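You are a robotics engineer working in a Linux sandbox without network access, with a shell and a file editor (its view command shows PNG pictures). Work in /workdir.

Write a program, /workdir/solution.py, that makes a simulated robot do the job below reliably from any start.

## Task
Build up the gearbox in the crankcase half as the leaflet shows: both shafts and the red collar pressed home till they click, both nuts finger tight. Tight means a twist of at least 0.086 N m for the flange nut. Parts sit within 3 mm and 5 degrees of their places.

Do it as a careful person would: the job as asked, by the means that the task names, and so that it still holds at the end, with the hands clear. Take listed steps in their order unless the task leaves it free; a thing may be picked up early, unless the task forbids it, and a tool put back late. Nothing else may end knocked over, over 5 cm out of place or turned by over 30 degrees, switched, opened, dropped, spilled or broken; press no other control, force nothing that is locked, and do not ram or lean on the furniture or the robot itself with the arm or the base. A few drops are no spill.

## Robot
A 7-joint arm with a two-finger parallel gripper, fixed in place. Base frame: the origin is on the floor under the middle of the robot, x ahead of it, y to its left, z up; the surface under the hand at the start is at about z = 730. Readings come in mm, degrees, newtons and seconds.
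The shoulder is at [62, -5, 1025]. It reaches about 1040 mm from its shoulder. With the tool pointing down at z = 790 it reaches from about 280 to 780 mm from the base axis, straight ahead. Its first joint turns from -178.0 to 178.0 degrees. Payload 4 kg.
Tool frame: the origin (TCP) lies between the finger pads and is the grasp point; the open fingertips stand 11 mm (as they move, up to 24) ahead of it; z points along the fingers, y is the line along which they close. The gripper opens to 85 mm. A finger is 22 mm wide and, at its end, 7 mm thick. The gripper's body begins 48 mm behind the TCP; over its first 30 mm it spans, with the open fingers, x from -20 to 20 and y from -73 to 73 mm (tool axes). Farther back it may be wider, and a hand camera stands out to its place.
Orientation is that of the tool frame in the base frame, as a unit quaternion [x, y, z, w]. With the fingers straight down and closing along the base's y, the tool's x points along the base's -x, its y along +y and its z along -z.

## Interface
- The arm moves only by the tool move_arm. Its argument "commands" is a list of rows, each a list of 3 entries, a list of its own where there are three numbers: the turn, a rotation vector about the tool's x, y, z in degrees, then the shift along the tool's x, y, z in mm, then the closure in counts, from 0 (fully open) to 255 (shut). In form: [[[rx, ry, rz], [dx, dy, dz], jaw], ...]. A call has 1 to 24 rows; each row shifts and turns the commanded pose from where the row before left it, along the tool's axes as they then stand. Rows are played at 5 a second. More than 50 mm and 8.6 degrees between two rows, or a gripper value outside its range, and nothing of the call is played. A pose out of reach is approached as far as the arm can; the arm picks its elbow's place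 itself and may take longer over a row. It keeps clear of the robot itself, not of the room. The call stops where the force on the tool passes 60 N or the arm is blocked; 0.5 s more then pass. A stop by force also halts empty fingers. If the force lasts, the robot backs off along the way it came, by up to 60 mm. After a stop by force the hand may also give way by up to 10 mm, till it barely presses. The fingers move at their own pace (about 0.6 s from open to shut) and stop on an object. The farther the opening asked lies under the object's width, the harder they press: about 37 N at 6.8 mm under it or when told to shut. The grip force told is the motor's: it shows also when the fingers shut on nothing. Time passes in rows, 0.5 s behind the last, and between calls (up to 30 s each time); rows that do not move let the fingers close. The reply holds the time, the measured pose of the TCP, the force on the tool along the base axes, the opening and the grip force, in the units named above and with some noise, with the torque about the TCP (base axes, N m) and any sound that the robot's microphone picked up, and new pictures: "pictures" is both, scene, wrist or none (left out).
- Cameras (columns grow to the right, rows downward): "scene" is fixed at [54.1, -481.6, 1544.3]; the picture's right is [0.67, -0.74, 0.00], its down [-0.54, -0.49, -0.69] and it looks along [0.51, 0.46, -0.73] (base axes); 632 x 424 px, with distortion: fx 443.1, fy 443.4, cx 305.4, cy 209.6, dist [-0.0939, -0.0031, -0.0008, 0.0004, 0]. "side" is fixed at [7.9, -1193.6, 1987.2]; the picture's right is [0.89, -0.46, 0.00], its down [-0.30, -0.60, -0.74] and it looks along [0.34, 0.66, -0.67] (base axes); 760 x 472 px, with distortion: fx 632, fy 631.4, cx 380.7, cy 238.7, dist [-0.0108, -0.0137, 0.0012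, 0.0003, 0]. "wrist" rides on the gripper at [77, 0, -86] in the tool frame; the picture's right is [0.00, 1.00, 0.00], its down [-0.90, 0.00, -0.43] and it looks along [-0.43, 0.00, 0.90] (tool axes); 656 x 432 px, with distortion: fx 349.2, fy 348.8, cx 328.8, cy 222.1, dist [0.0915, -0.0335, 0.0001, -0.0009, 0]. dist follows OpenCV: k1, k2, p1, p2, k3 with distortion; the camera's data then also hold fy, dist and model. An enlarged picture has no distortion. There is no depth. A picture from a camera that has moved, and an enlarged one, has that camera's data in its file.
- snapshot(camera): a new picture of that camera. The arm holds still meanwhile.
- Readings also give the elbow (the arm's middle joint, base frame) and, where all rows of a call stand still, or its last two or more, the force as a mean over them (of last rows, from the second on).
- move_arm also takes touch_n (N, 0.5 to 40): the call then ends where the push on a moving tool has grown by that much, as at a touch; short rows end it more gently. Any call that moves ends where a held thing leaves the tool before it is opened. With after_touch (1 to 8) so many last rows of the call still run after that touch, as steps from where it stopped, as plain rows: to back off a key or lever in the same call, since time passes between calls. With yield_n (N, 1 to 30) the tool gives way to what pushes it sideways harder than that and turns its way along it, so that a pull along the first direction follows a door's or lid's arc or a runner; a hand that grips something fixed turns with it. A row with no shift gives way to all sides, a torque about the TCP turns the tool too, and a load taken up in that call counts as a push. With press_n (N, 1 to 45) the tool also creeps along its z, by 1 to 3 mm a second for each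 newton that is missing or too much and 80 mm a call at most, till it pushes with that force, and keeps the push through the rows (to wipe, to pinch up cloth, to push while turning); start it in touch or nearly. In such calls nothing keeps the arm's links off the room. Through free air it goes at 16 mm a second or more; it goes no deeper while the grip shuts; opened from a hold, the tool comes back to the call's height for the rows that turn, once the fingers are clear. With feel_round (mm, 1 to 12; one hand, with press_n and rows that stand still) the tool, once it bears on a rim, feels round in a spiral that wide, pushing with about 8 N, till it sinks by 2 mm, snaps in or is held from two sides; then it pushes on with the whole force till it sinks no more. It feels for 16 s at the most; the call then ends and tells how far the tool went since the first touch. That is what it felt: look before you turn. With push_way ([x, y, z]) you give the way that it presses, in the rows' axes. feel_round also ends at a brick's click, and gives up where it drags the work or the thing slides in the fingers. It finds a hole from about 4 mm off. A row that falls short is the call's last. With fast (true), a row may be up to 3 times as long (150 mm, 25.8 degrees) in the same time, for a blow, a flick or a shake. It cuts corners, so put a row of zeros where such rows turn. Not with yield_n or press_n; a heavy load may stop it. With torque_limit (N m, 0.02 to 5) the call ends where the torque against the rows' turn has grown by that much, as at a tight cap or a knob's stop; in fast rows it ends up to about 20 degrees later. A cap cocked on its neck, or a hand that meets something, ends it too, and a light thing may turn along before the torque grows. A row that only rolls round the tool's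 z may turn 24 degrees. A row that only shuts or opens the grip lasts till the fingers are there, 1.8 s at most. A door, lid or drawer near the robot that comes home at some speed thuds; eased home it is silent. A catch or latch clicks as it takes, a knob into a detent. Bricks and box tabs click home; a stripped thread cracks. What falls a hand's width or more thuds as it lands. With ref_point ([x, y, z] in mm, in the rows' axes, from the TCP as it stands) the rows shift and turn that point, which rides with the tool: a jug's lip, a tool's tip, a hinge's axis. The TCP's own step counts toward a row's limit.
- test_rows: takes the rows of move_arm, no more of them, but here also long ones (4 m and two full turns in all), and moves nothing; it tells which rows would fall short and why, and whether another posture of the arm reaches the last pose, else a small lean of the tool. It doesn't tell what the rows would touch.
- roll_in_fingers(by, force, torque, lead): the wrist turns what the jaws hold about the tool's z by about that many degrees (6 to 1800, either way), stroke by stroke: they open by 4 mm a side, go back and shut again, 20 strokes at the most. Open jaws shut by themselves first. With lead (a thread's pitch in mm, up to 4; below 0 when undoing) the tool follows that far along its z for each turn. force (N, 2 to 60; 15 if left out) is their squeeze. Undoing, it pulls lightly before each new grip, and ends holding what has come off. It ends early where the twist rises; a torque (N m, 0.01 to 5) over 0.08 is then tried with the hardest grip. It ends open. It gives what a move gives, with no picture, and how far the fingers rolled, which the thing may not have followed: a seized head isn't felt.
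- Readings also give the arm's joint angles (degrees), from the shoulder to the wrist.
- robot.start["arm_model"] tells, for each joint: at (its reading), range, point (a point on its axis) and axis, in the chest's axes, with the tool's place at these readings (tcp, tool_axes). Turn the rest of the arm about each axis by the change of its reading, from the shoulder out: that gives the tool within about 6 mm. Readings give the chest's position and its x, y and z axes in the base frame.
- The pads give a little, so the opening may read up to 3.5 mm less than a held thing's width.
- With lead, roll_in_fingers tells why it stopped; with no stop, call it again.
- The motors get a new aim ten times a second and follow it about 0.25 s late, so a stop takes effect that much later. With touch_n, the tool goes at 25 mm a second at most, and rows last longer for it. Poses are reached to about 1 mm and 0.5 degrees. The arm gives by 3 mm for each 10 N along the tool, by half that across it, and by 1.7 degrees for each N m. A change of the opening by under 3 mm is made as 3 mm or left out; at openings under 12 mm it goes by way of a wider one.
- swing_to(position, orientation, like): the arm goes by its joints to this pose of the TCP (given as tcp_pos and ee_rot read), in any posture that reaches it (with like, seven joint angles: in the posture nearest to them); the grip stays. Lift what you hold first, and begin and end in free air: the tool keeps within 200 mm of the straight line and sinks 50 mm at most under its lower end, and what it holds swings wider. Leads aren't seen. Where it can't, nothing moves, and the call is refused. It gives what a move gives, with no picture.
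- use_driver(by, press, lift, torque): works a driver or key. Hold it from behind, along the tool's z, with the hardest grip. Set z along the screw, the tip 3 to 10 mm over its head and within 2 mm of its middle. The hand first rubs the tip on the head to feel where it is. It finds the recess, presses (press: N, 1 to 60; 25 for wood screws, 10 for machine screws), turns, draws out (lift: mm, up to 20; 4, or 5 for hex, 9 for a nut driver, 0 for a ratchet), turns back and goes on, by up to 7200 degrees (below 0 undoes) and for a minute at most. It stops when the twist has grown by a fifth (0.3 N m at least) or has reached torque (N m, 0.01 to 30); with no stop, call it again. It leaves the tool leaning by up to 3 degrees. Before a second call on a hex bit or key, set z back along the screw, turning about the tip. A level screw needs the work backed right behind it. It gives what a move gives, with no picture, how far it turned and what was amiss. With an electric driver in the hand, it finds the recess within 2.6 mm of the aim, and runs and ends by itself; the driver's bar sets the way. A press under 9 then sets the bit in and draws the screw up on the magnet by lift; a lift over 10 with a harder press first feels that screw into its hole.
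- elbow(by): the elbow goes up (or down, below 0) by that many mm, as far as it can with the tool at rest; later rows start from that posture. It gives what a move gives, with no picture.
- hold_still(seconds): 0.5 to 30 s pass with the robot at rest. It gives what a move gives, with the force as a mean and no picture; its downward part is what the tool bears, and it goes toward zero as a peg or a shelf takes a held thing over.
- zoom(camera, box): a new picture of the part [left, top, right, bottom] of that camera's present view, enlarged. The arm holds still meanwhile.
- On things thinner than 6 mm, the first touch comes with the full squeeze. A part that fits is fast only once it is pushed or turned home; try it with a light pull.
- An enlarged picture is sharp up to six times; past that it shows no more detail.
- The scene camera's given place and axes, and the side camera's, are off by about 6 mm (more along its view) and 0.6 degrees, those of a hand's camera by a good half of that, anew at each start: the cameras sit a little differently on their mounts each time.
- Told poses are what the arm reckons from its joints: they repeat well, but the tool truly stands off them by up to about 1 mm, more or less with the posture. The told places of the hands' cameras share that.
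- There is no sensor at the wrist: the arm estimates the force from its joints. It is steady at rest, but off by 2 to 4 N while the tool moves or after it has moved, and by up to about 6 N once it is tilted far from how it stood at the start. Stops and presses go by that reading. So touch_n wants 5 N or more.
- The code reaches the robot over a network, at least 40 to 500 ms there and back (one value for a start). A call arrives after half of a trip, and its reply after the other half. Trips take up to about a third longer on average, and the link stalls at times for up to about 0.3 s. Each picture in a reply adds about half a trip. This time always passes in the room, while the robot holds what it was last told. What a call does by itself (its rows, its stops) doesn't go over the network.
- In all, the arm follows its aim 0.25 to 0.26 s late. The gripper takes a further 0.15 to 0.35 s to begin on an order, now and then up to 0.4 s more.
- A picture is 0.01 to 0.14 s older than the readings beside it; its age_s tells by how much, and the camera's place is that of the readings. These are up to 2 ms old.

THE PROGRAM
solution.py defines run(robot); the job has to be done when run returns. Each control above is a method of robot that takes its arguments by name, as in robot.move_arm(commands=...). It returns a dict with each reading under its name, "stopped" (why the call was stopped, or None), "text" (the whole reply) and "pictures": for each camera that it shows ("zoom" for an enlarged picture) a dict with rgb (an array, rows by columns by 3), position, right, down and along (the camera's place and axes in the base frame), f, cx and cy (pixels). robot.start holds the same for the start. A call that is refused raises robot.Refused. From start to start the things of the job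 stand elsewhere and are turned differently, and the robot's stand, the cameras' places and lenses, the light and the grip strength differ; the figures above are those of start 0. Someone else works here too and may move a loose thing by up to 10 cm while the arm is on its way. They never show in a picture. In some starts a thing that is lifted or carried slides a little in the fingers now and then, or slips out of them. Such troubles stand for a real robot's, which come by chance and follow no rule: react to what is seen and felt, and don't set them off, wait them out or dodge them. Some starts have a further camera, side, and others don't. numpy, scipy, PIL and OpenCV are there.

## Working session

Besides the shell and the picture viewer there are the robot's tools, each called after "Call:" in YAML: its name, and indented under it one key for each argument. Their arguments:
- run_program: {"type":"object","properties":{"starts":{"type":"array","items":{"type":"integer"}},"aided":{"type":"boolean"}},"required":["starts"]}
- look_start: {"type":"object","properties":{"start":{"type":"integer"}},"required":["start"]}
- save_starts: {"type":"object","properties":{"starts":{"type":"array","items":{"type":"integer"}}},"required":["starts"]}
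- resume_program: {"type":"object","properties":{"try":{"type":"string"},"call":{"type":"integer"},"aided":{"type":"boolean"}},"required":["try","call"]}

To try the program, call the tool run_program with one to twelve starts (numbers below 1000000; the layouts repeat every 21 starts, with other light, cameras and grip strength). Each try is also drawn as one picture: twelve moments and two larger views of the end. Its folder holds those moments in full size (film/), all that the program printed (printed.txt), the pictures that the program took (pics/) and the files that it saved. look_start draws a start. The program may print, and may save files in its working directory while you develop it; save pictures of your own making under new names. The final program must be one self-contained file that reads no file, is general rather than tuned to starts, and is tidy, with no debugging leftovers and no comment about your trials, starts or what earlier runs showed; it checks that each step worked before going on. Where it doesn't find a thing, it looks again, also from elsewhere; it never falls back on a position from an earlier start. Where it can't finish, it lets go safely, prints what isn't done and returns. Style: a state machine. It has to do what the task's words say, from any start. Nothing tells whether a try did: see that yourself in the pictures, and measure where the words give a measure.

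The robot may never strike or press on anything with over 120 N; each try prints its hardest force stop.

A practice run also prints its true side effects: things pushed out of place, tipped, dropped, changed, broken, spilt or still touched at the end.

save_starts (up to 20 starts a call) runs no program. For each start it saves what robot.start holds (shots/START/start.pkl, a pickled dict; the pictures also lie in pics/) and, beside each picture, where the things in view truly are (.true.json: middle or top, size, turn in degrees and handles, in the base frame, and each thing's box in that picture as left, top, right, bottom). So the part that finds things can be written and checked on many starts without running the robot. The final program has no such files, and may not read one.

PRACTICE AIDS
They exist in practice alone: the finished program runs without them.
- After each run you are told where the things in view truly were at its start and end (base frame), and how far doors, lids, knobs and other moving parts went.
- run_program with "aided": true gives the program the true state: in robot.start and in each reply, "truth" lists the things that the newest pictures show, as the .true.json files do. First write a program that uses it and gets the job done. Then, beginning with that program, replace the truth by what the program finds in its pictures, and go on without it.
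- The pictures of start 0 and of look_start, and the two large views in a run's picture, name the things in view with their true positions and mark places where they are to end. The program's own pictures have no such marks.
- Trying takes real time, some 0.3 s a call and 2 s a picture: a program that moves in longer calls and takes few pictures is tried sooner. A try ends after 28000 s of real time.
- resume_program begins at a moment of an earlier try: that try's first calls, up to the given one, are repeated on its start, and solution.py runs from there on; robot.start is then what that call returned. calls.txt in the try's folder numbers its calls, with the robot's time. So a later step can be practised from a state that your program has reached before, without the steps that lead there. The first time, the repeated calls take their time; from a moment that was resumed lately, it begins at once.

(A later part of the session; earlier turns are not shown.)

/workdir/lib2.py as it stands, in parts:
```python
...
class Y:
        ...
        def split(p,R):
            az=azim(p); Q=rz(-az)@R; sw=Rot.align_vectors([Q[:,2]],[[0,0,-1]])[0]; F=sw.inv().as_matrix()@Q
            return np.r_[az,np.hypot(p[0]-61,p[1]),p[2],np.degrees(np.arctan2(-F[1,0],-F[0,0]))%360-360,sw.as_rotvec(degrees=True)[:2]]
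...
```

Call:
run_program:
  starts: [68,69,70,71,72,73,74,75]
  aided: false

```text
start 68: the program ran to its end; ended at 1644 s after 737 calls; force stops 0; side effects: none; picture: runs/029_start68/film.png
truly, at the start (base frame, mm): crankcase half middle [644.0, 31.0, 787.0], turned -89.0 degrees; red ringed bright gear middle [573.0, -179.0, 736.0], turned 12.0 degrees; red ringed dark gear middle [446.0, 215.0, 736.0], turned -137.0 degrees; yellow ringed bright gear middle [655.0, 262.0, 736.0], turned -30.0 degrees; yellow ringed dark gear middle [492.0, -128.0, 736.0], turned -153.0 degrees; green ringed bright gear middle [605.0, -247.0, 736.0], turned 133.0 degrees; green ringed dark gear middle [404.0, 312.0, 736.0], turned 59.0 degrees; blue ringed bright gear middle [480.0, 51.0, 736.0], turned -12.0 degrees; blue ringed dark gear middle [570.0, 247.0, 736.0], turned -98.0 degrees; small bronze spacer middle [441.0, -297.0, 735.0], turned -45.0 degrees; large bronze spacer middle [630.0, 336.0, 735.0], turned -37.0 degrees; distance tube middle [743.0, 122.0, 757.0], turned 160.0 degrees; distance tube middle [664.0, -173.0, 757.0], turned 57.0 degrees; bearing bridge middle [790.0, -98.0, 735.0], turned 115.0 degrees; black oil seal middle [804.0, -269.0, 734.0], turned -64.0 degrees; front sprocket middle [519.0, -292.0, 735.0], turned -149.0 degrees
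truly, at the end (base frame, mm): crankcase half middle [642.0, 29.0, 787.0], turned -90.0 degrees; red ringed bright gear middle [642.0, 50.0, 768.0], turned -3.0 degrees; red ringed dark gear middle [642.0, 8.0, 768.0], turned -124.0 degrees; yellow ringed bright gear middle [643.0, 50.0, 780.0], turned -96.0 degrees; yellow ringed dark gear middle [643.0, 8.0, 780.0], turned 13.0 degrees; green ringed bright gear middle [643.0, 51.0, 792.0], turned -40.0 degrees; green ringed dark gear middle [643.0, 8.0, 792.0], turned 167.0 degrees; blue ringed bright gear middle [643.0, 50.0, 804.0], turned -176.0 degrees; blue ringed dark gear middle [643.0, 8.0, 804.0], turned -8.0 degrees; small bronze spacer middle [643.0, 50.0, 815.0], turned -106.0 degrees; large bronze spacer middle [642.0, 8.0, 815.0], turned 72.0 degrees; distance tube middle [642.0, -54.0, 793.0], turned -33.0 degrees; distance tube middle [642.0, 112.0, 793.0], turned 7.0 degrees; bearing bridge middle [642.0, 30.0, 826.0], turned -90.0 degrees; black oil seal middle [643.0, 8.0, 835.0], turned 38.0 degrees; front sprocket middle [643.0, 8.0, 844.0], turned -12.0 degrees
The dark shaft is in place: it clicked.
The bright shaft is in place: it clicked.
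The red ringed bright gear is in place.
The red ringed dark gear is in place.
The yellow ringed bright gear is in place.
The yellow ringed dark gear is in place.
The green ringed bright gear slipped from the fingers.
The green ringed bright gear is in place.
The green ringed dark gear is in place.
The blue ringed bright gear is in place.
The blue ringed dark gear slipped from the fingers.
The blue ringed dark gear is in place.
The distance tube is in place.
The distance tube is in place.
The small spacer is in place.
The large spacer is in place.
The bearing bridge is in place.
The oil seal slipped from the fingers.
The oil seal is in place.
The flange nut is in place: it bears a twist of 0.18 N m.
The flange nut is in place: it bears a twist of 0.18 N m.
The front sprocket is in place.
The red collar is in place: it clicked.

start 69: the program ran to its end; ended at 1634 s after 666 calls; force stops 0; side effects: none; picture: runs/029_start69/film.png
truly, at the start (base frame, mm): crankcase half middle [605.0, 1.0, 787.0], turned -91.0 degrees; red ringed bright gear middle [743.0, -220.0, 736.0], turned -137.0 degrees; red ringed dark gear middle [582.0, 358.0, 736.0], turned 143.0 degrees; yellow ringed bright gear middle [559.0, 249.0, 736.0], turned -141.0 degrees; yellow ringed dark gear middle [469.0, -189.0, 736.0], turned -13.0 degrees; green ringed bright gear middle [616.0, -279.0, 736.0], turned -169.0 degrees; green ringed dark gear middle [793.0, 186.0, 736.0], turned -83.0 degrees; blue ringed bright gear middle [427.0, 54.0, 736.0], turned -89.0 degrees; blue ringed dark gear middle [452.0, -82.0, 736.0], turned -86.0 degrees; small bronze spacer middle [743.0, -285.0, 735.0], turned 160.0 degrees; large bronze spacer middle [748.0, 314.0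, 735.0], turned 123.0 degrees; distance tube middle [737.0, 85.0, 757.0], turned 40.0 degrees; distance tube middle [613.0, -399.0, 757.0], turned -92.0 degrees; bearing bridge middle [749.0, -63.0, 735.0], turned -84.0 degrees; black oil seal middle [565.0, -170.0, 734.0], turned 129.0 degrees; front sprocket middle [887.0, -298.0, 735.0], turned 78.0 degrees
truly, at the end (base frame, mm): crankcase half middle [606.0, 1.0, 787.0], turned -91.0 degrees; red ringed bright gear middle [606.0, 22.0, 768.0], turned 163.0 degrees; red ringed dark gear middle [606.0, -20.0, 768.0], turned -174.0 degrees; yellow ringed bright gear middle [606.0, 22.0, 780.0], turned 146.0 degrees; yellow ringed dark gear middle [605.0, -20.0, 780.0], turned 152.0 degrees; green ringed bright gear middle [606.0, 22.0, 792.0], turned 174.0 degrees; green ringed dark gear middle [605.0, -20.0, 792.0], turned -31.0 degrees; blue ringed bright gear middle [606.0, 22.0, 804.0], turned -176.0 degrees; blue ringed dark gear middle [605.0, -19.0, 804.0], turned -89.0 degrees; small bronze spacer middle [606.0, 22.0, 815.0], turned 115.0 degrees; large bronze spacer middle [605.0, -20.0, 815.0], turned 153.0 degrees; distance tube middle [607.0, 84.0, 793.0], turned 9.0 degrees; distance tube middle [605.0, -81.0, 793.0], turned 118.0 degrees; bearing bridge middle [606.0, 2.0, 826.0], turned -91.0 degrees; black oil seal middle [606.0, -20.0, 835.0], turned -140.0 degrees; front sprocket middle [605.0, -20.0, 844.0], turned 166.0 degrees
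The dark shaft is in place: it clicked.
The bright shaft is in place: it clicked.
The red ringed bright gear is in place.
The red ringed dark gear is in place.
The yellow ringed bright gear is in place.
The yellow ringed dark gear is in place.
The green ringed bright gear is in place.
The green ringed dark gear is in place.
The blue ringed bright gear is in place.
The blue ringed dark gear is in place.
The distance tube is in place.
The distance tube is in place.
The small spacer is in place.
The large spacer is in place.
The bearing bridge is in place.
The oil seal is in place.
The flange nut is in place: it bears a twist of 0.18 N m.
The flange nut is in place: it bears a twist of 0.18 N m.
The front sprocket is in place.
The red collar is in place: it clicked.

start 70: the program ran to its end; ended at 1785 s after 718 calls; force stops 0; side effects: none; picture: runs/029_start70/film.png
truly, at the start (base frame, mm): crankcase half middle [624.0, 128.0, 787.0], turned -180.0 degrees; red ringed bright gear middle [576.0, -18.0, 736.0], turned -44.0 degrees; red ringed dark gear middle [624.0, 363.0, 736.0], turned -91.0 degrees; yellow ringed bright gear middle [456.0, 363.0, 736.0], turned 75.0 degrees; yellow ringed dark gear middle [586.0, 265.0, 736.0], turned 20.0 degrees; green ringed bright gear middle [669.0, -26.0, 736.0], turned -33.0 degrees; green ringed dark gear middle [544.0, 401.0, 736.0], turned 44.0 degrees; blue ringed bright gear middle [774.0, 410.0, 736.0], turned 175.0 degrees; blue ringed dark gear middle [398.0, -204.0, 736.0], turned -91.0 degrees; small bronze spacer middle [570.0, -199.0, 735.0], turned 24.0 degrees; large bronze spacer middle [451.0, 98.0, 735.0], turned -167.0 degrees; distance tube middle [458.0, 424.0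, 757.0], turned -142.0 degrees; distance tube middle [392.0, -17.0, 757.0], turned 137.0 degrees; bearing bridge middle [819.0, -67.0, 735.0], turned -86.0 degrees; black oil seal middle [622.0, -274.0, 734.0], turned 77.0 degrees; front sprocket middle [712.0, -132.0, 735.0], turned -78.0 degrees
truly, at the end (base frame, mm): crankcase half middle [624.0, 128.0, 787.0], turned -179.0 degrees; red ringed bright gear middle [645.0, 128.0, 768.0], turned -74.0 degrees; red ringed dark gear middle [603.0, 128.0, 768.0], turned -58.0 degrees; yellow ringed bright gear middle [645.0, 128.0, 780.0], turned -24.0 degrees; yellow ringed dark gear middle [603.0, 128.0, 780.0], turned 18.0 degrees; green ringed bright gear middle [645.0, 129.0, 792.0], turned 1.0 degrees; green ringed dark gear middle [603.0, 128.0, 792.0], turned 6.0 degrees; blue ringed bright gear middle [645.0, 128.0, 804.0], turned -93.0 degrees; blue ringed dark gear middle [603.0, 128.0, 804.0], turned 32.0 degrees; small bronze spacer middle [645.0, 128.0, 815.0], turned 79.0 degrees; large bronze spacer middle [603.0, 127.0, 815.0], turned -74.0 degrees; distance tube middle [707.0, 129.0, 793.0], turned -96.0 degrees; distance tube middle [541.0, 127.0, 793.0], turned 139.0 degrees; bearing bridge middle [623.0, 128.0, 826.0], turned -179.0 degrees; black oil seal middle [603.0, 128.0, 835.0], turned 91.0 degrees; front sprocket middle [603.0, 128.0, 844.0], turned -17.0 degrees
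The dark shaft is in place: it clicked.
The bright shaft is in place: it clicked.
The red ringed bright gear is in place.
The red ringed dark gear is in place.
The yellow ringed bright gear is in place.
The yellow ringed dark gear is in place.
The green ringed bright gear is in place.
The green ringed dark gear is in place.
The blue ringed bright gear is in place.
The blue ringed dark gear is in place.
The distance tube is in place.
The distance tube is in place.
The small spacer is in place.
The large spacer is in place.
The bearing bridge is in place.
The oil seal is in place.
The flange nut is in place: it bears a twist of 0.18 N m.
The flange nut is in place: it bears a twist of 0.18 N m.
The front sprocket is in place.
The red collar is in place: it clicked.

start 71: the program ran to its end; ended at 1613 s after 695 calls; force stops 0; side effects: none; picture: runs/029_start71/film.png
truly, at the start (base frame, mm): crankcase half middle [620.0, 100.0, 787.0], turned -90.0 degrees; red ringed bright gear middle [760.0, -14.0, 736.0], turned 132.0 degrees; red ringed dark gear middle [664.0, 320.0, 736.0], turned -44.0 degrees; yellow ringed bright gear middle [516.0, 123.0, 736.0], turned 7.0 degrees; yellow ringed dark gear middle [377.0, -17.0, 736.0], turned 84.0 degrees; green ringed bright gear middle [434.0, 91.0, 736.0], turned -32.0 degrees; green ringed dark gear middle [570.0, 432.0, 736.0], turned 5.0 degrees; blue ringed bright gear middle [550.0, 268.0, 736.0], turned -104.0 degrees; blue ringed dark gear middle [705.0, -119.0, 736.0], turned 169.0 degrees; small bronze spacer middle [726.0, -228.0, 735.0], turned 61.0 degrees; large bronze spacer middle [467.0, 456.0, 735.0], turned -160.0 degrees; distance tube middle [520.0, 199.0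, 757.0], turned 138.0 degrees; distance tube middle [624.0, -213.0, 757.0], turned -92.0 degrees; bearing bridge middle [784.0, 133.0, 735.0], turned -69.0 degrees; black oil seal middle [775.0, -138.0, 734.0], turned -52.0 degrees; front sprocket middle [595.0, -82.0, 735.0], turned 156.0 degrees
truly, at the end (base frame, mm): crankcase half middle [617.0, 97.0, 787.0], turned -90.0 degrees; red ringed bright gear middle [617.0, 118.0, 768.0], turned 149.0 degrees; red ringed dark gear middle [617.0, 76.0, 768.0], turned 81.0 degrees; yellow ringed bright gear middle [617.0, 118.0, 780.0], turned -92.0 degrees; yellow ringed dark gear middle [617.0, 76.0, 780.0], turned 154.0 degrees; green ringed bright gear middle [618.0, 118.0, 792.0], turned 16.0 degrees; green ringed dark gear middle [618.0, 76.0, 792.0], turned 82.0 degrees; blue ringed bright gear middle [617.0, 118.0, 804.0], turned 179.0 degrees; blue ringed dark gear middle [617.0, 76.0, 804.0], turned -98.0 degrees; small bronze spacer middle [618.0, 118.0, 815.0], turned 134.0 degrees; large bronze spacer middle [618.0, 76.0, 815.0], turned -158.0 degrees; distance tube middle [618.0, 180.0, 793.0], turned 75.0 degrees; distance tube middle [618.0, 14.0, 793.0], turned -2.0 degrees; bearing bridge middle [617.0, 97.0, 826.0], turned -90.0 degrees; black oil seal middle [618.0, 76.0, 835.0], turned 19.0 degrees; front sprocket middle [618.0, 75.0, 844.0], turned -85.0 degrees
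The dark shaft is in place: it clicked.
The bright shaft is in place: it clicked.
The red ringed bright gear is in place.
The red ringed dark gear is in place.
The yellow ringed bright gear is in place.
The yellow ringed dark gear is in place.
The green ringed bright gear is in place.
The green ringed dark gear is in place.
The blue ringed bright gear is in place.
The blue ringed dark gear is in place.
The distance tube is in place.
The distance tube is in place.
The small spacer is in place.
The large spacer is in place.
The bearing bridge is in place.
The oil seal is in place.
The flange nut is in place: it bears a twist of 0.18 N m.
The flange nut is in place: it bears a twist of 0.18 N m.
The front sprocket is in place.
The red collar is in place: it clicked.

start 72: the program ran to its end; ended at 1470 s after 664 calls; force stops 0; side effects: none; picture: runs/029_start72/film.png
truly, at the start (base frame, mm): crankcase half middle [593.0, -144.0, 787.0], turned -84.0 degrees; red ringed bright gear middle [458.0, -366.0, 736.0], turned -94.0 degrees; red ringed dark gear middle [420.0, -186.0, 736.0], turned -139.0 degrees; yellow ringed bright gear middle [788.0, 137.0, 736.0], turned -84.0 degrees; yellow ringed dark gear middle [445.0, -463.0, 736.0], turned 144.0 degrees; green ringed bright gear middle [779.0, -398.0, 736.0], turned 52.0 degrees; green ringed dark gear middle [463.0, 65.0, 736.0], turned -145.0 degrees; blue ringed bright gear middle [564.0, 164.0, 736.0], turned 75.0 degrees; blue ringed dark gear middle [591.0, -512.0, 736.0], turned 164.0 degrees; small bronze spacer middle [694.0, -320.0, 735.0], turned 93.0 degrees; large bronze spacer middle [716.0, -10.0, 735.0], turned 36.0 degrees; distance tube middle [571.0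, 11.0, 757.0], turned -148.0 degrees; distance tube middle [396.0, -370.0, 757.0], turned 84.0 degrees; bearing bridge middle [739.0, -163.0, 735.0], turned -90.0 degrees; black oil seal middle [674.0, -533.0, 734.0], turned 135.0 degrees; front sprocket middle [628.0, -427.0, 735.0], turned -167.0 degrees
truly, at the end (base frame, mm): crankcase half middle [592.0, -144.0, 787.0], turned -84.0 degrees; red ringed bright gear middle [590.0, -123.0, 768.0], turned 163.0 degrees; red ringed dark gear middle [595.0, -165.0, 768.0], turned -150.0 degrees; yellow ringed bright gear middle [590.0, -124.0, 780.0], turned -165.0 degrees; yellow ringed dark gear middle [595.0, -165.0, 780.0], turned -56.0 degrees; green ringed bright gear middle [590.0, -123.0, 792.0], turned 29.0 degrees; green ringed dark gear middle [594.0, -165.0, 792.0], turned 16.0 degrees; blue ringed bright gear middle [590.0, -124.0, 804.0], turned 52.0 degrees; blue ringed dark gear middle [594.0, -165.0, 804.0], turned 125.0 degrees; small bronze spacer middle [590.0, -124.0, 815.0], turned 54.0 degrees; large bronze spacer middle [595.0, -165.0, 815.0], turned 133.0 degrees; distance tube middle [602.0, -227.0, 793.0], turned 7.0 degrees; distance tube middle [583.0, -61.0, 793.0], turned 119.0 degrees; bearing bridge middle [592.0, -144.0, 826.0], turned -84.0 degrees; black oil seal middle [594.0, -165.0, 835.0], turned -111.0 degrees; front sprocket middle [595.0, -165.0, 844.0], turned -69.0 degrees
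The dark shaft is in place: it clicked.
The bright shaft is in place: it clicked.
The red ringed bright gear is in place.
The red ringed dark gear is in place.
The yellow ringed bright gear is in place.
The yellow ringed dark gear is in place.
The green ringed bright gear is in place.
The green ringed dark gear is in place.
The blue ringed bright gear is in place.
The blue ringed dark gear is in place.
The distance tube is in place.
The distance tube is in place.
The small spacer is in place.
The large spacer is in place.
The bearing bridge is in place.
The oil seal is in place.
The flange nut is in place: it bears a twist of 0.18 N m.
The flange nut is in place: it bears a twist of 0.18 N m.
The front sprocket is in place.
The red collar is in place: it clicked.

start 73: the program ran to its end; ended at 1669 s after 684 calls; force stops 0; side effects: none; picture: runs/029_start73/film.png
truly, at the start (base frame, mm): crankcase half middle [638.0, 8.0, 787.0], turned -91.0 degrees; red ringed bright gear middle [494.0, -305.0, 736.0], turned 166.0 degrees; red ringed dark gear middle [341.0, 210.0, 736.0], turned -32.0 degrees; yellow ringed bright gear middle [661.0, 298.0, 736.0], turned 103.0 degrees; yellow ringed dark gear middle [490.0, -154.0, 736.0], turned 152.0 degrees; green ringed bright gear middle [613.0, -297.0, 736.0], turned -70.0 degrees; green ringed dark gear middle [526.0, 220.0, 736.0], turned 83.0 degrees; blue ringed bright gear middle [475.0, 30.0, 736.0], turned 124.0 degrees; blue ringed dark gear middle [558.0, -385.0, 736.0], turned 46.0 degrees; small bronze spacer middle [467.0, -70.0, 735.0], turned 82.0 degrees; large bronze spacer middle [503.0, 152.0, 735.0], turned -174.0 degrees; distance tube middle [594.0, 199.0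, 757.0], turned -30.0 degrees; distance tube middle [412.0, -223.0, 757.0], turned 61.0 degrees; bearing bridge middle [810.0, -23.0, 735.0], turned -85.0 degrees; black oil seal middle [679.0, -369.0, 734.0], turned 176.0 degrees; front sprocket middle [764.0, -217.0, 735.0], turned -172.0 degrees
truly, at the end (base frame, mm): crankcase half middle [638.0, 8.0, 787.0], turned -91.0 degrees; red ringed bright gear middle [638.0, 29.0, 768.0], turned 162.0 degrees; red ringed dark gear middle [637.0, -13.0, 768.0], turned 20.0 degrees; yellow ringed bright gear middle [638.0, 29.0, 780.0], turned 49.0 degrees; yellow ringed dark gear middle [638.0, -13.0, 780.0], turned -58.0 degrees; green ringed bright gear middle [638.0, 29.0, 792.0], turned -145.0 degrees; green ringed dark gear middle [638.0, -13.0, 792.0], turned 163.0 degrees; blue ringed bright gear middle [638.0, 29.0, 804.0], turned 33.0 degrees; blue ringed dark gear middle [638.0, -13.0, 804.0], turned -165.0 degrees; small bronze spacer middle [638.0, 29.0, 815.0], turned -47.0 degrees; large bronze spacer middle [638.0, -13.0, 815.0], turned -143.0 degrees; distance tube middle [639.0, 91.0, 793.0], turned -79.0 degrees; distance tube middle [637.0, -75.0, 793.0], turned -94.0 degrees; bearing bridge middle [638.0, 9.0, 826.0], turned -91.0 degrees; black oil seal middle [638.0, -13.0, 835.0], turned -96.0 degrees; front sprocket middle [638.0, -14.0, 844.0], turned -102.0 degrees
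The dark shaft is in place: it clicked.
The bright shaft is in place: it clicked.
The red ringed bright gear is in place.
The red ringed dark gear is in place.
The yellow ringed bright gear is in place.
The yellow ringed dark gear is in place.
The green ringed bright gear is in place.
The green ringed dark gear is in place.
The blue ringed bright gear is in place.
The blue ringed dark gear is in place.
The distance tube is in place.
The distance tube is in place.
The small spacer is in place.
The large spacer is in place.
The bearing bridge is in place.
The oil seal is in place.
The flange nut is in place: it bears a twist of 0.18 N m.
The flange nut is in place: it bears a twist of 0.18 N m.
The front sprocket is in place.
The red collar is in place: it clicked.

start 74: the program ran to its end; ended at 1443 s after 646 calls; force stops 0; side effects: none; picture: runs/029_start74/film.png
truly, at the start (base frame, mm): crankcase half middle [620.0, 27.0, 787.0], turned -88.0 degrees; red ringed bright gear middle [515.0, 68.0, 736.0], turned 79.0 degrees; red ringed dark gear middle [862.0, 380.0, 736.0], turned 103.0 degrees; yellow ringed bright gear middle [745.0, 382.0, 736.0], turned -105.0 degrees; yellow ringed dark gear middle [817.0, 153.0, 736.0], turned 56.0 degrees; green ringed bright gear middle [620.0, -149.0, 736.0], turned -33.0 degrees; green ringed dark gear middle [414.0, 307.0, 736.0], turned 8.0 degrees; blue ringed bright gear middle [569.0, 182.0, 736.0], turned -99.0 degrees; blue ringed dark gear middle [478.0, 131.0, 736.0], turned 99.0 degrees; small bronze spacer middle [495.0, -315.0, 735.0], turned -141.0 degrees; large bronze spacer middle [524.0, 391.0, 735.0], turned -159.0 degrees; distance tube middle [495.0, 208.0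, 757.0], turned -146.0 degrees; distance tube middle [732.0, -101.0, 757.0], turned 151.0 degrees; bearing bridge middle [740.0, 50.0, 735.0], turned -90.0 degrees; black oil seal middle [490.0, -61.0, 734.0], turned 86.0 degrees; front sprocket middle [483.0, -131.0, 735.0], turned -13.0 degrees
truly, at the end (base frame, mm): crankcase half middle [617.0, 25.0, 787.0], turned -89.0 degrees; red ringed bright gear middle [617.0, 46.0, 768.0], turned 0.0 degrees; red ringed dark gear middle [617.0, 4.0, 768.0], turned 1.0 degrees; yellow ringed bright gear middle [617.0, 46.0, 780.0], turned 162.0 degrees; yellow ringed dark gear middle [618.0, 4.0, 780.0], turned 99.0 degrees; green ringed bright gear middle [617.0, 46.0, 792.0], turned -91.0 degrees; green ringed dark gear middle [618.0, 4.0, 792.0], turned 115.0 degrees; blue ringed bright gear middle [617.0, 46.0, 804.0], turned -127.0 degrees; blue ringed dark gear middle [618.0, 4.0, 804.0], turned 130.0 degrees; small bronze spacer middle [617.0, 46.0, 815.0], turned -126.0 degrees; large bronze spacer middle [617.0, 4.0, 815.0], turned -134.0 degrees; distance tube middle [617.0, 107.0, 793.0], turned 156.0 degrees; distance tube middle [618.0, -59.0, 793.0], turned -58.0 degrees; bearing bridge middle [617.0, 25.0, 826.0], turned -89.0 degrees; black oil seal middle [617.0, 4.0, 835.0], turned -94.0 degrees; front sprocket middle [617.0, 5.0, 844.0], turned 64.0 degrees
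The dark shaft is in place: it clicked.
The bright shaft is in place: it clicked.
The red ringed bright gear is in place.
The red ringed dark gear is in place.
The yellow ringed bright gear is in place.
The yellow ringed dark gear is in place.
The green ringed bright gear is in place.
The green ringed dark gear is in place.
The blue ringed bright gear is in place.
The blue ringed dark gear is in place.
The distance tube is in place.
The distance tube is in place.
The small spacer is in place.
The large spacer is in place.
The bearing bridge is in place.
The oil seal is in place.
The flange nut is in place: it bears a twist of 0.18 N m.
The flange nut is in place: it bears a twist of 0.18 N m.
The front sprocket is in place.
The red collar is in place: it clicked.

start 75: the program ran to its end; ended at 1606 s after 673 calls; force stops 0; side effects: none; picture: runs/029_start75/film.png
truly, at the start (base frame, mm): crankcase half middle [597.0, -66.0, 787.0], turned -180.0 degrees; red ringed bright gear middle [399.0, -324.0, 736.0], turned 149.0 degrees; red ringed dark gear middle [554.0, 309.0, 736.0], turned 13.0 degrees; yellow ringed bright gear middle [523.0, 121.0, 736.0], turned 39.0 degrees; yellow ringed dark gear middle [445.0, -254.0, 736.0], turned 91.0 degrees; green ringed bright gear middle [738.0, -219.0, 736.0], turned -177.0 degrees; green ringed dark gear middle [809.0, 105.0, 736.0], turned 171.0 degrees; blue ringed bright gear middle [649.0, 88.0, 736.0], turned -141.0 degrees; blue ringed dark gear middle [592.0, -196.0, 736.0], turned -141.0 degrees; small bronze spacer middle [770.0, -303.0, 735.0], turned 114.0 degrees; large bronze spacer middle [584.0, 97.0, 735.0], turned 174.0 degrees; distance tube middle [424.0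, 98.0, 757.0], turned 72.0 degrees; distance tube middle [560.0, -258.0, 757.0], turned 18.0 degrees; bearing bridge middle [788.0, -65.0, 735.0], turned -110.0 degrees; black oil seal middle [502.0, -372.0, 734.0], turned 103.0 degrees; front sprocket middle [717.0, -432.0, 735.0], turned -33.0 degrees
truly, at the end (base frame, mm): crankcase half middle [595.0, -66.0, 787.0], turned -180.0 degrees; red ringed bright gear middle [617.0, -66.0, 768.0], turned -120.0 degrees; red ringed dark gear middle [575.0, -66.0, 768.0], turned 15.0 degrees; yellow ringed bright gear middle [617.0, -66.0, 780.0], turned -8.0 degrees; yellow ringed dark gear middle [574.0, -66.0, 780.0], turned 164.0 degrees; green ringed bright gear middle [616.0, -66.0, 792.0], turned 170.0 degrees; green ringed dark gear middle [574.0, -66.0, 792.0], turned -160.0 degrees; blue ringed bright gear middle [616.0, -66.0, 804.0], turned 175.0 degrees; blue ringed dark gear middle [574.0, -66.0, 804.0], turned -166.0 degrees; small bronze spacer middle [616.0, -66.0, 815.0], turned 114.0 degrees; large bronze spacer middle [574.0, -66.0, 815.0], turned 142.0 degrees; distance tube middle [679.0, -66.0, 793.0], turned -89.0 degrees; distance tube middle [513.0, -66.0, 793.0], turned 63.0 degrees; bearing bridge middle [596.0, -66.0, 826.0], turned -180.0 degrees; black oil seal middle [574.0, -66.0, 835.0], turned -167.0 degrees; front sprocket middle [575.0, -66.0, 844.0], turned 25.0 degrees
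The dark shaft is in place: it clicked.
The bright shaft is in place: it clicked.
The red ringed bright gear is in place.
The red ringed dark gear is in place.
The yellow ringed bright gear is in place.
The yellow ringed dark gear is in place.
The green ringed bright gear is in place.
The green ringed dark gear is in place.
The blue ringed bright gear is in place.
The blue ringed dark gear is in place.
The distance tube is in place.
The distance tube is in place.
The small spacer is in place.
The large spacer is in place.
The bearing bridge is in place.
The oil seal is in place.
The flange nut is in place: it bears a twist of 0.18 N m.
The flange nut is in place: it bears a twist of 0.18 N m.
The front sprocket is in place.
The red collar is in place: it clicked.
```

View /workdir/runs/029_start68/film.png

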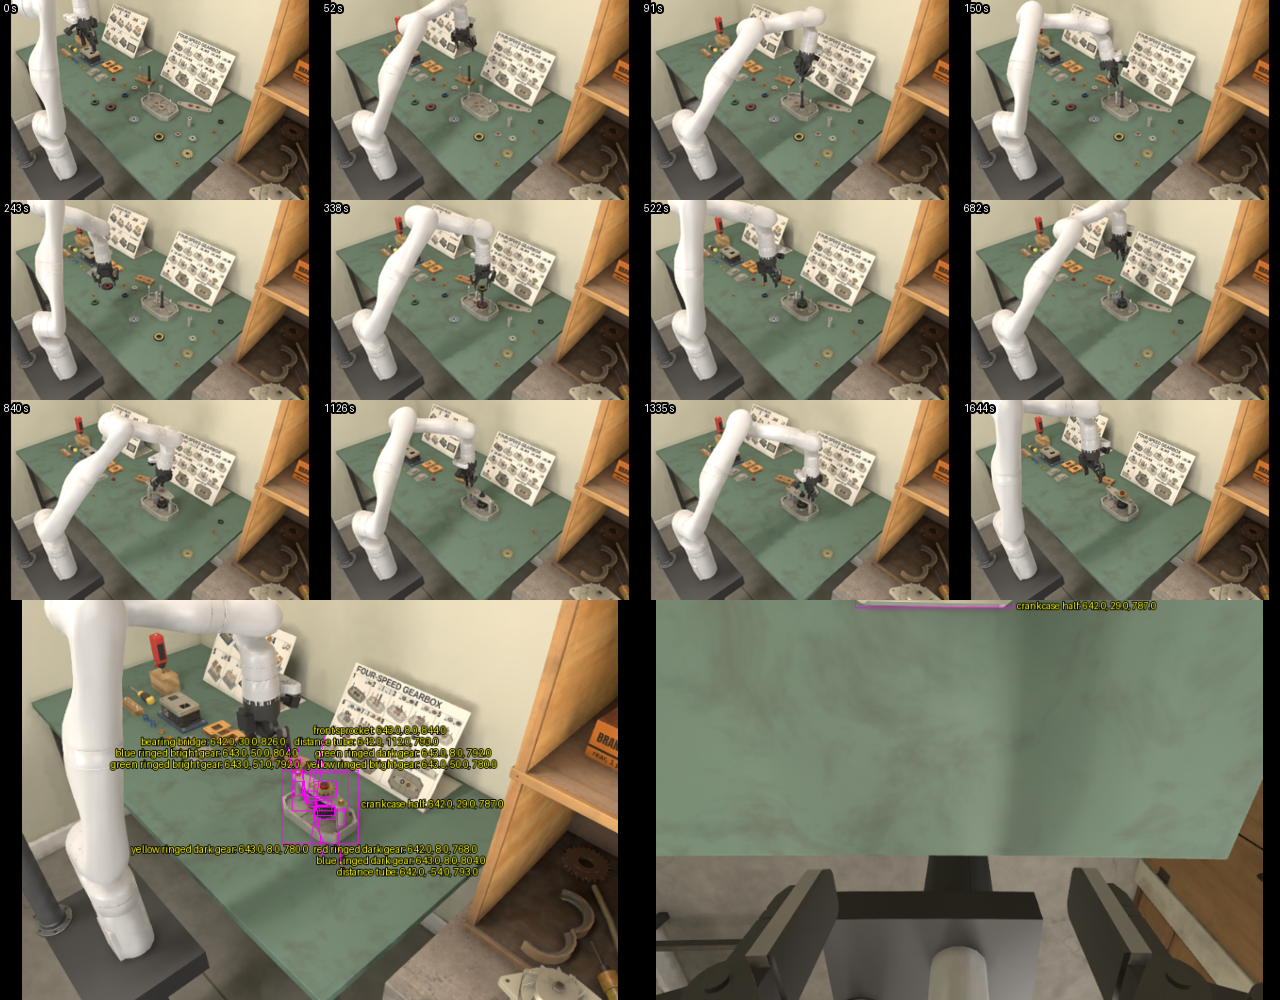

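```bash
cd /workdir && cat fl.py && ls runs/029_start68 runs/029_start68/film && ls runs/029_start68/pics | tail -8 && tail -12 runs/029_start68/calls.txt
```

```text
"""dev: pictures of a run without a log"""
from rl import *
def zooms(run):
    calls=[int(l.split()[0]) for l in open(f'runs/{run}/calls.txt') if l.split()[-1]=='zoom']
    files=sorted(glob.glob(f'runs/{run}/pics/*_zoom.png'),key=lambda f:int(f.split('/')[-1].split('_')[0]))
    return dict(zip(calls,files[len(files)-len(calls):]))
def load(f):
    p=json.load(open(f[:-4]+'.json')); p['rgb']=np.ascontiguousarray(cv2.imread(f)[...,::-1]); return p
def label(im,t):
    im=im.copy(); cv2.putText(im,str(t),(5,25),0,0.9,(255,255,0),2); return im
runs/029_start68:
calls.txt
film
film.png
pics
printed.txt
solution.py

runs/029_start68/film:
00_0s.png
01_52s.png
02_91s.png
03_150s.png
04_243s.png
05_338s.png
06_522s.png
07_682s.png
08_840s.png
09_1126s.png
10_1335s.png
11_1644s.png
781_zoom.json
781_zoom.png
782_zoom.json
782_zoom.png
798_zoom.json
798_zoom.png
799_zoom.json
799_zoom.png
726 1623.7 s move_arm
727 1625.9 s move_arm
728 1627.3 s move_arm
729 1628.7 s move_arm
730 1630.1 s move_arm
731 1632.0 s move_arm
732 1633.4 s move_arm
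733 1635.0 s move_arm
734 1638.5 s move_arm
735 1638.6 s zoom
736 1640.5 s zoom
737 1644.0 s swing_to
```

```bash
cd /workdir && cat > endm.py <<'E'
import sys,glob,cv2,numpy as np
runs=sys.argv[1:]
ims=[]
for r in runs:
    fs=sorted(glob.glob(f'runs/{r}/pics/*_zoom.png'),key=lambda f:int(f.split('/')[-1].split('_')[0]))
    im=cv2.imread(fs[-2]); im=cv2.resize(im,(480,320),interpolation=cv2.INTER_AREA)
    cv2.putText(im,r,(5,22),0,0.7,(0,255,255),2); ims.append(im)
while len(ims)%3: ims.append(np.zeros_like(ims[0]))
cv2.imwrite('my/ends.png',np.vstack([np.hstack(ims[i:i+3]) for i in range(0,len(ims),3)]))
E
python3 endm.py $(for s in 68 69 70 71 72 73 74 75; do echo 029_start$s; done)
```

```text
(no output)
```

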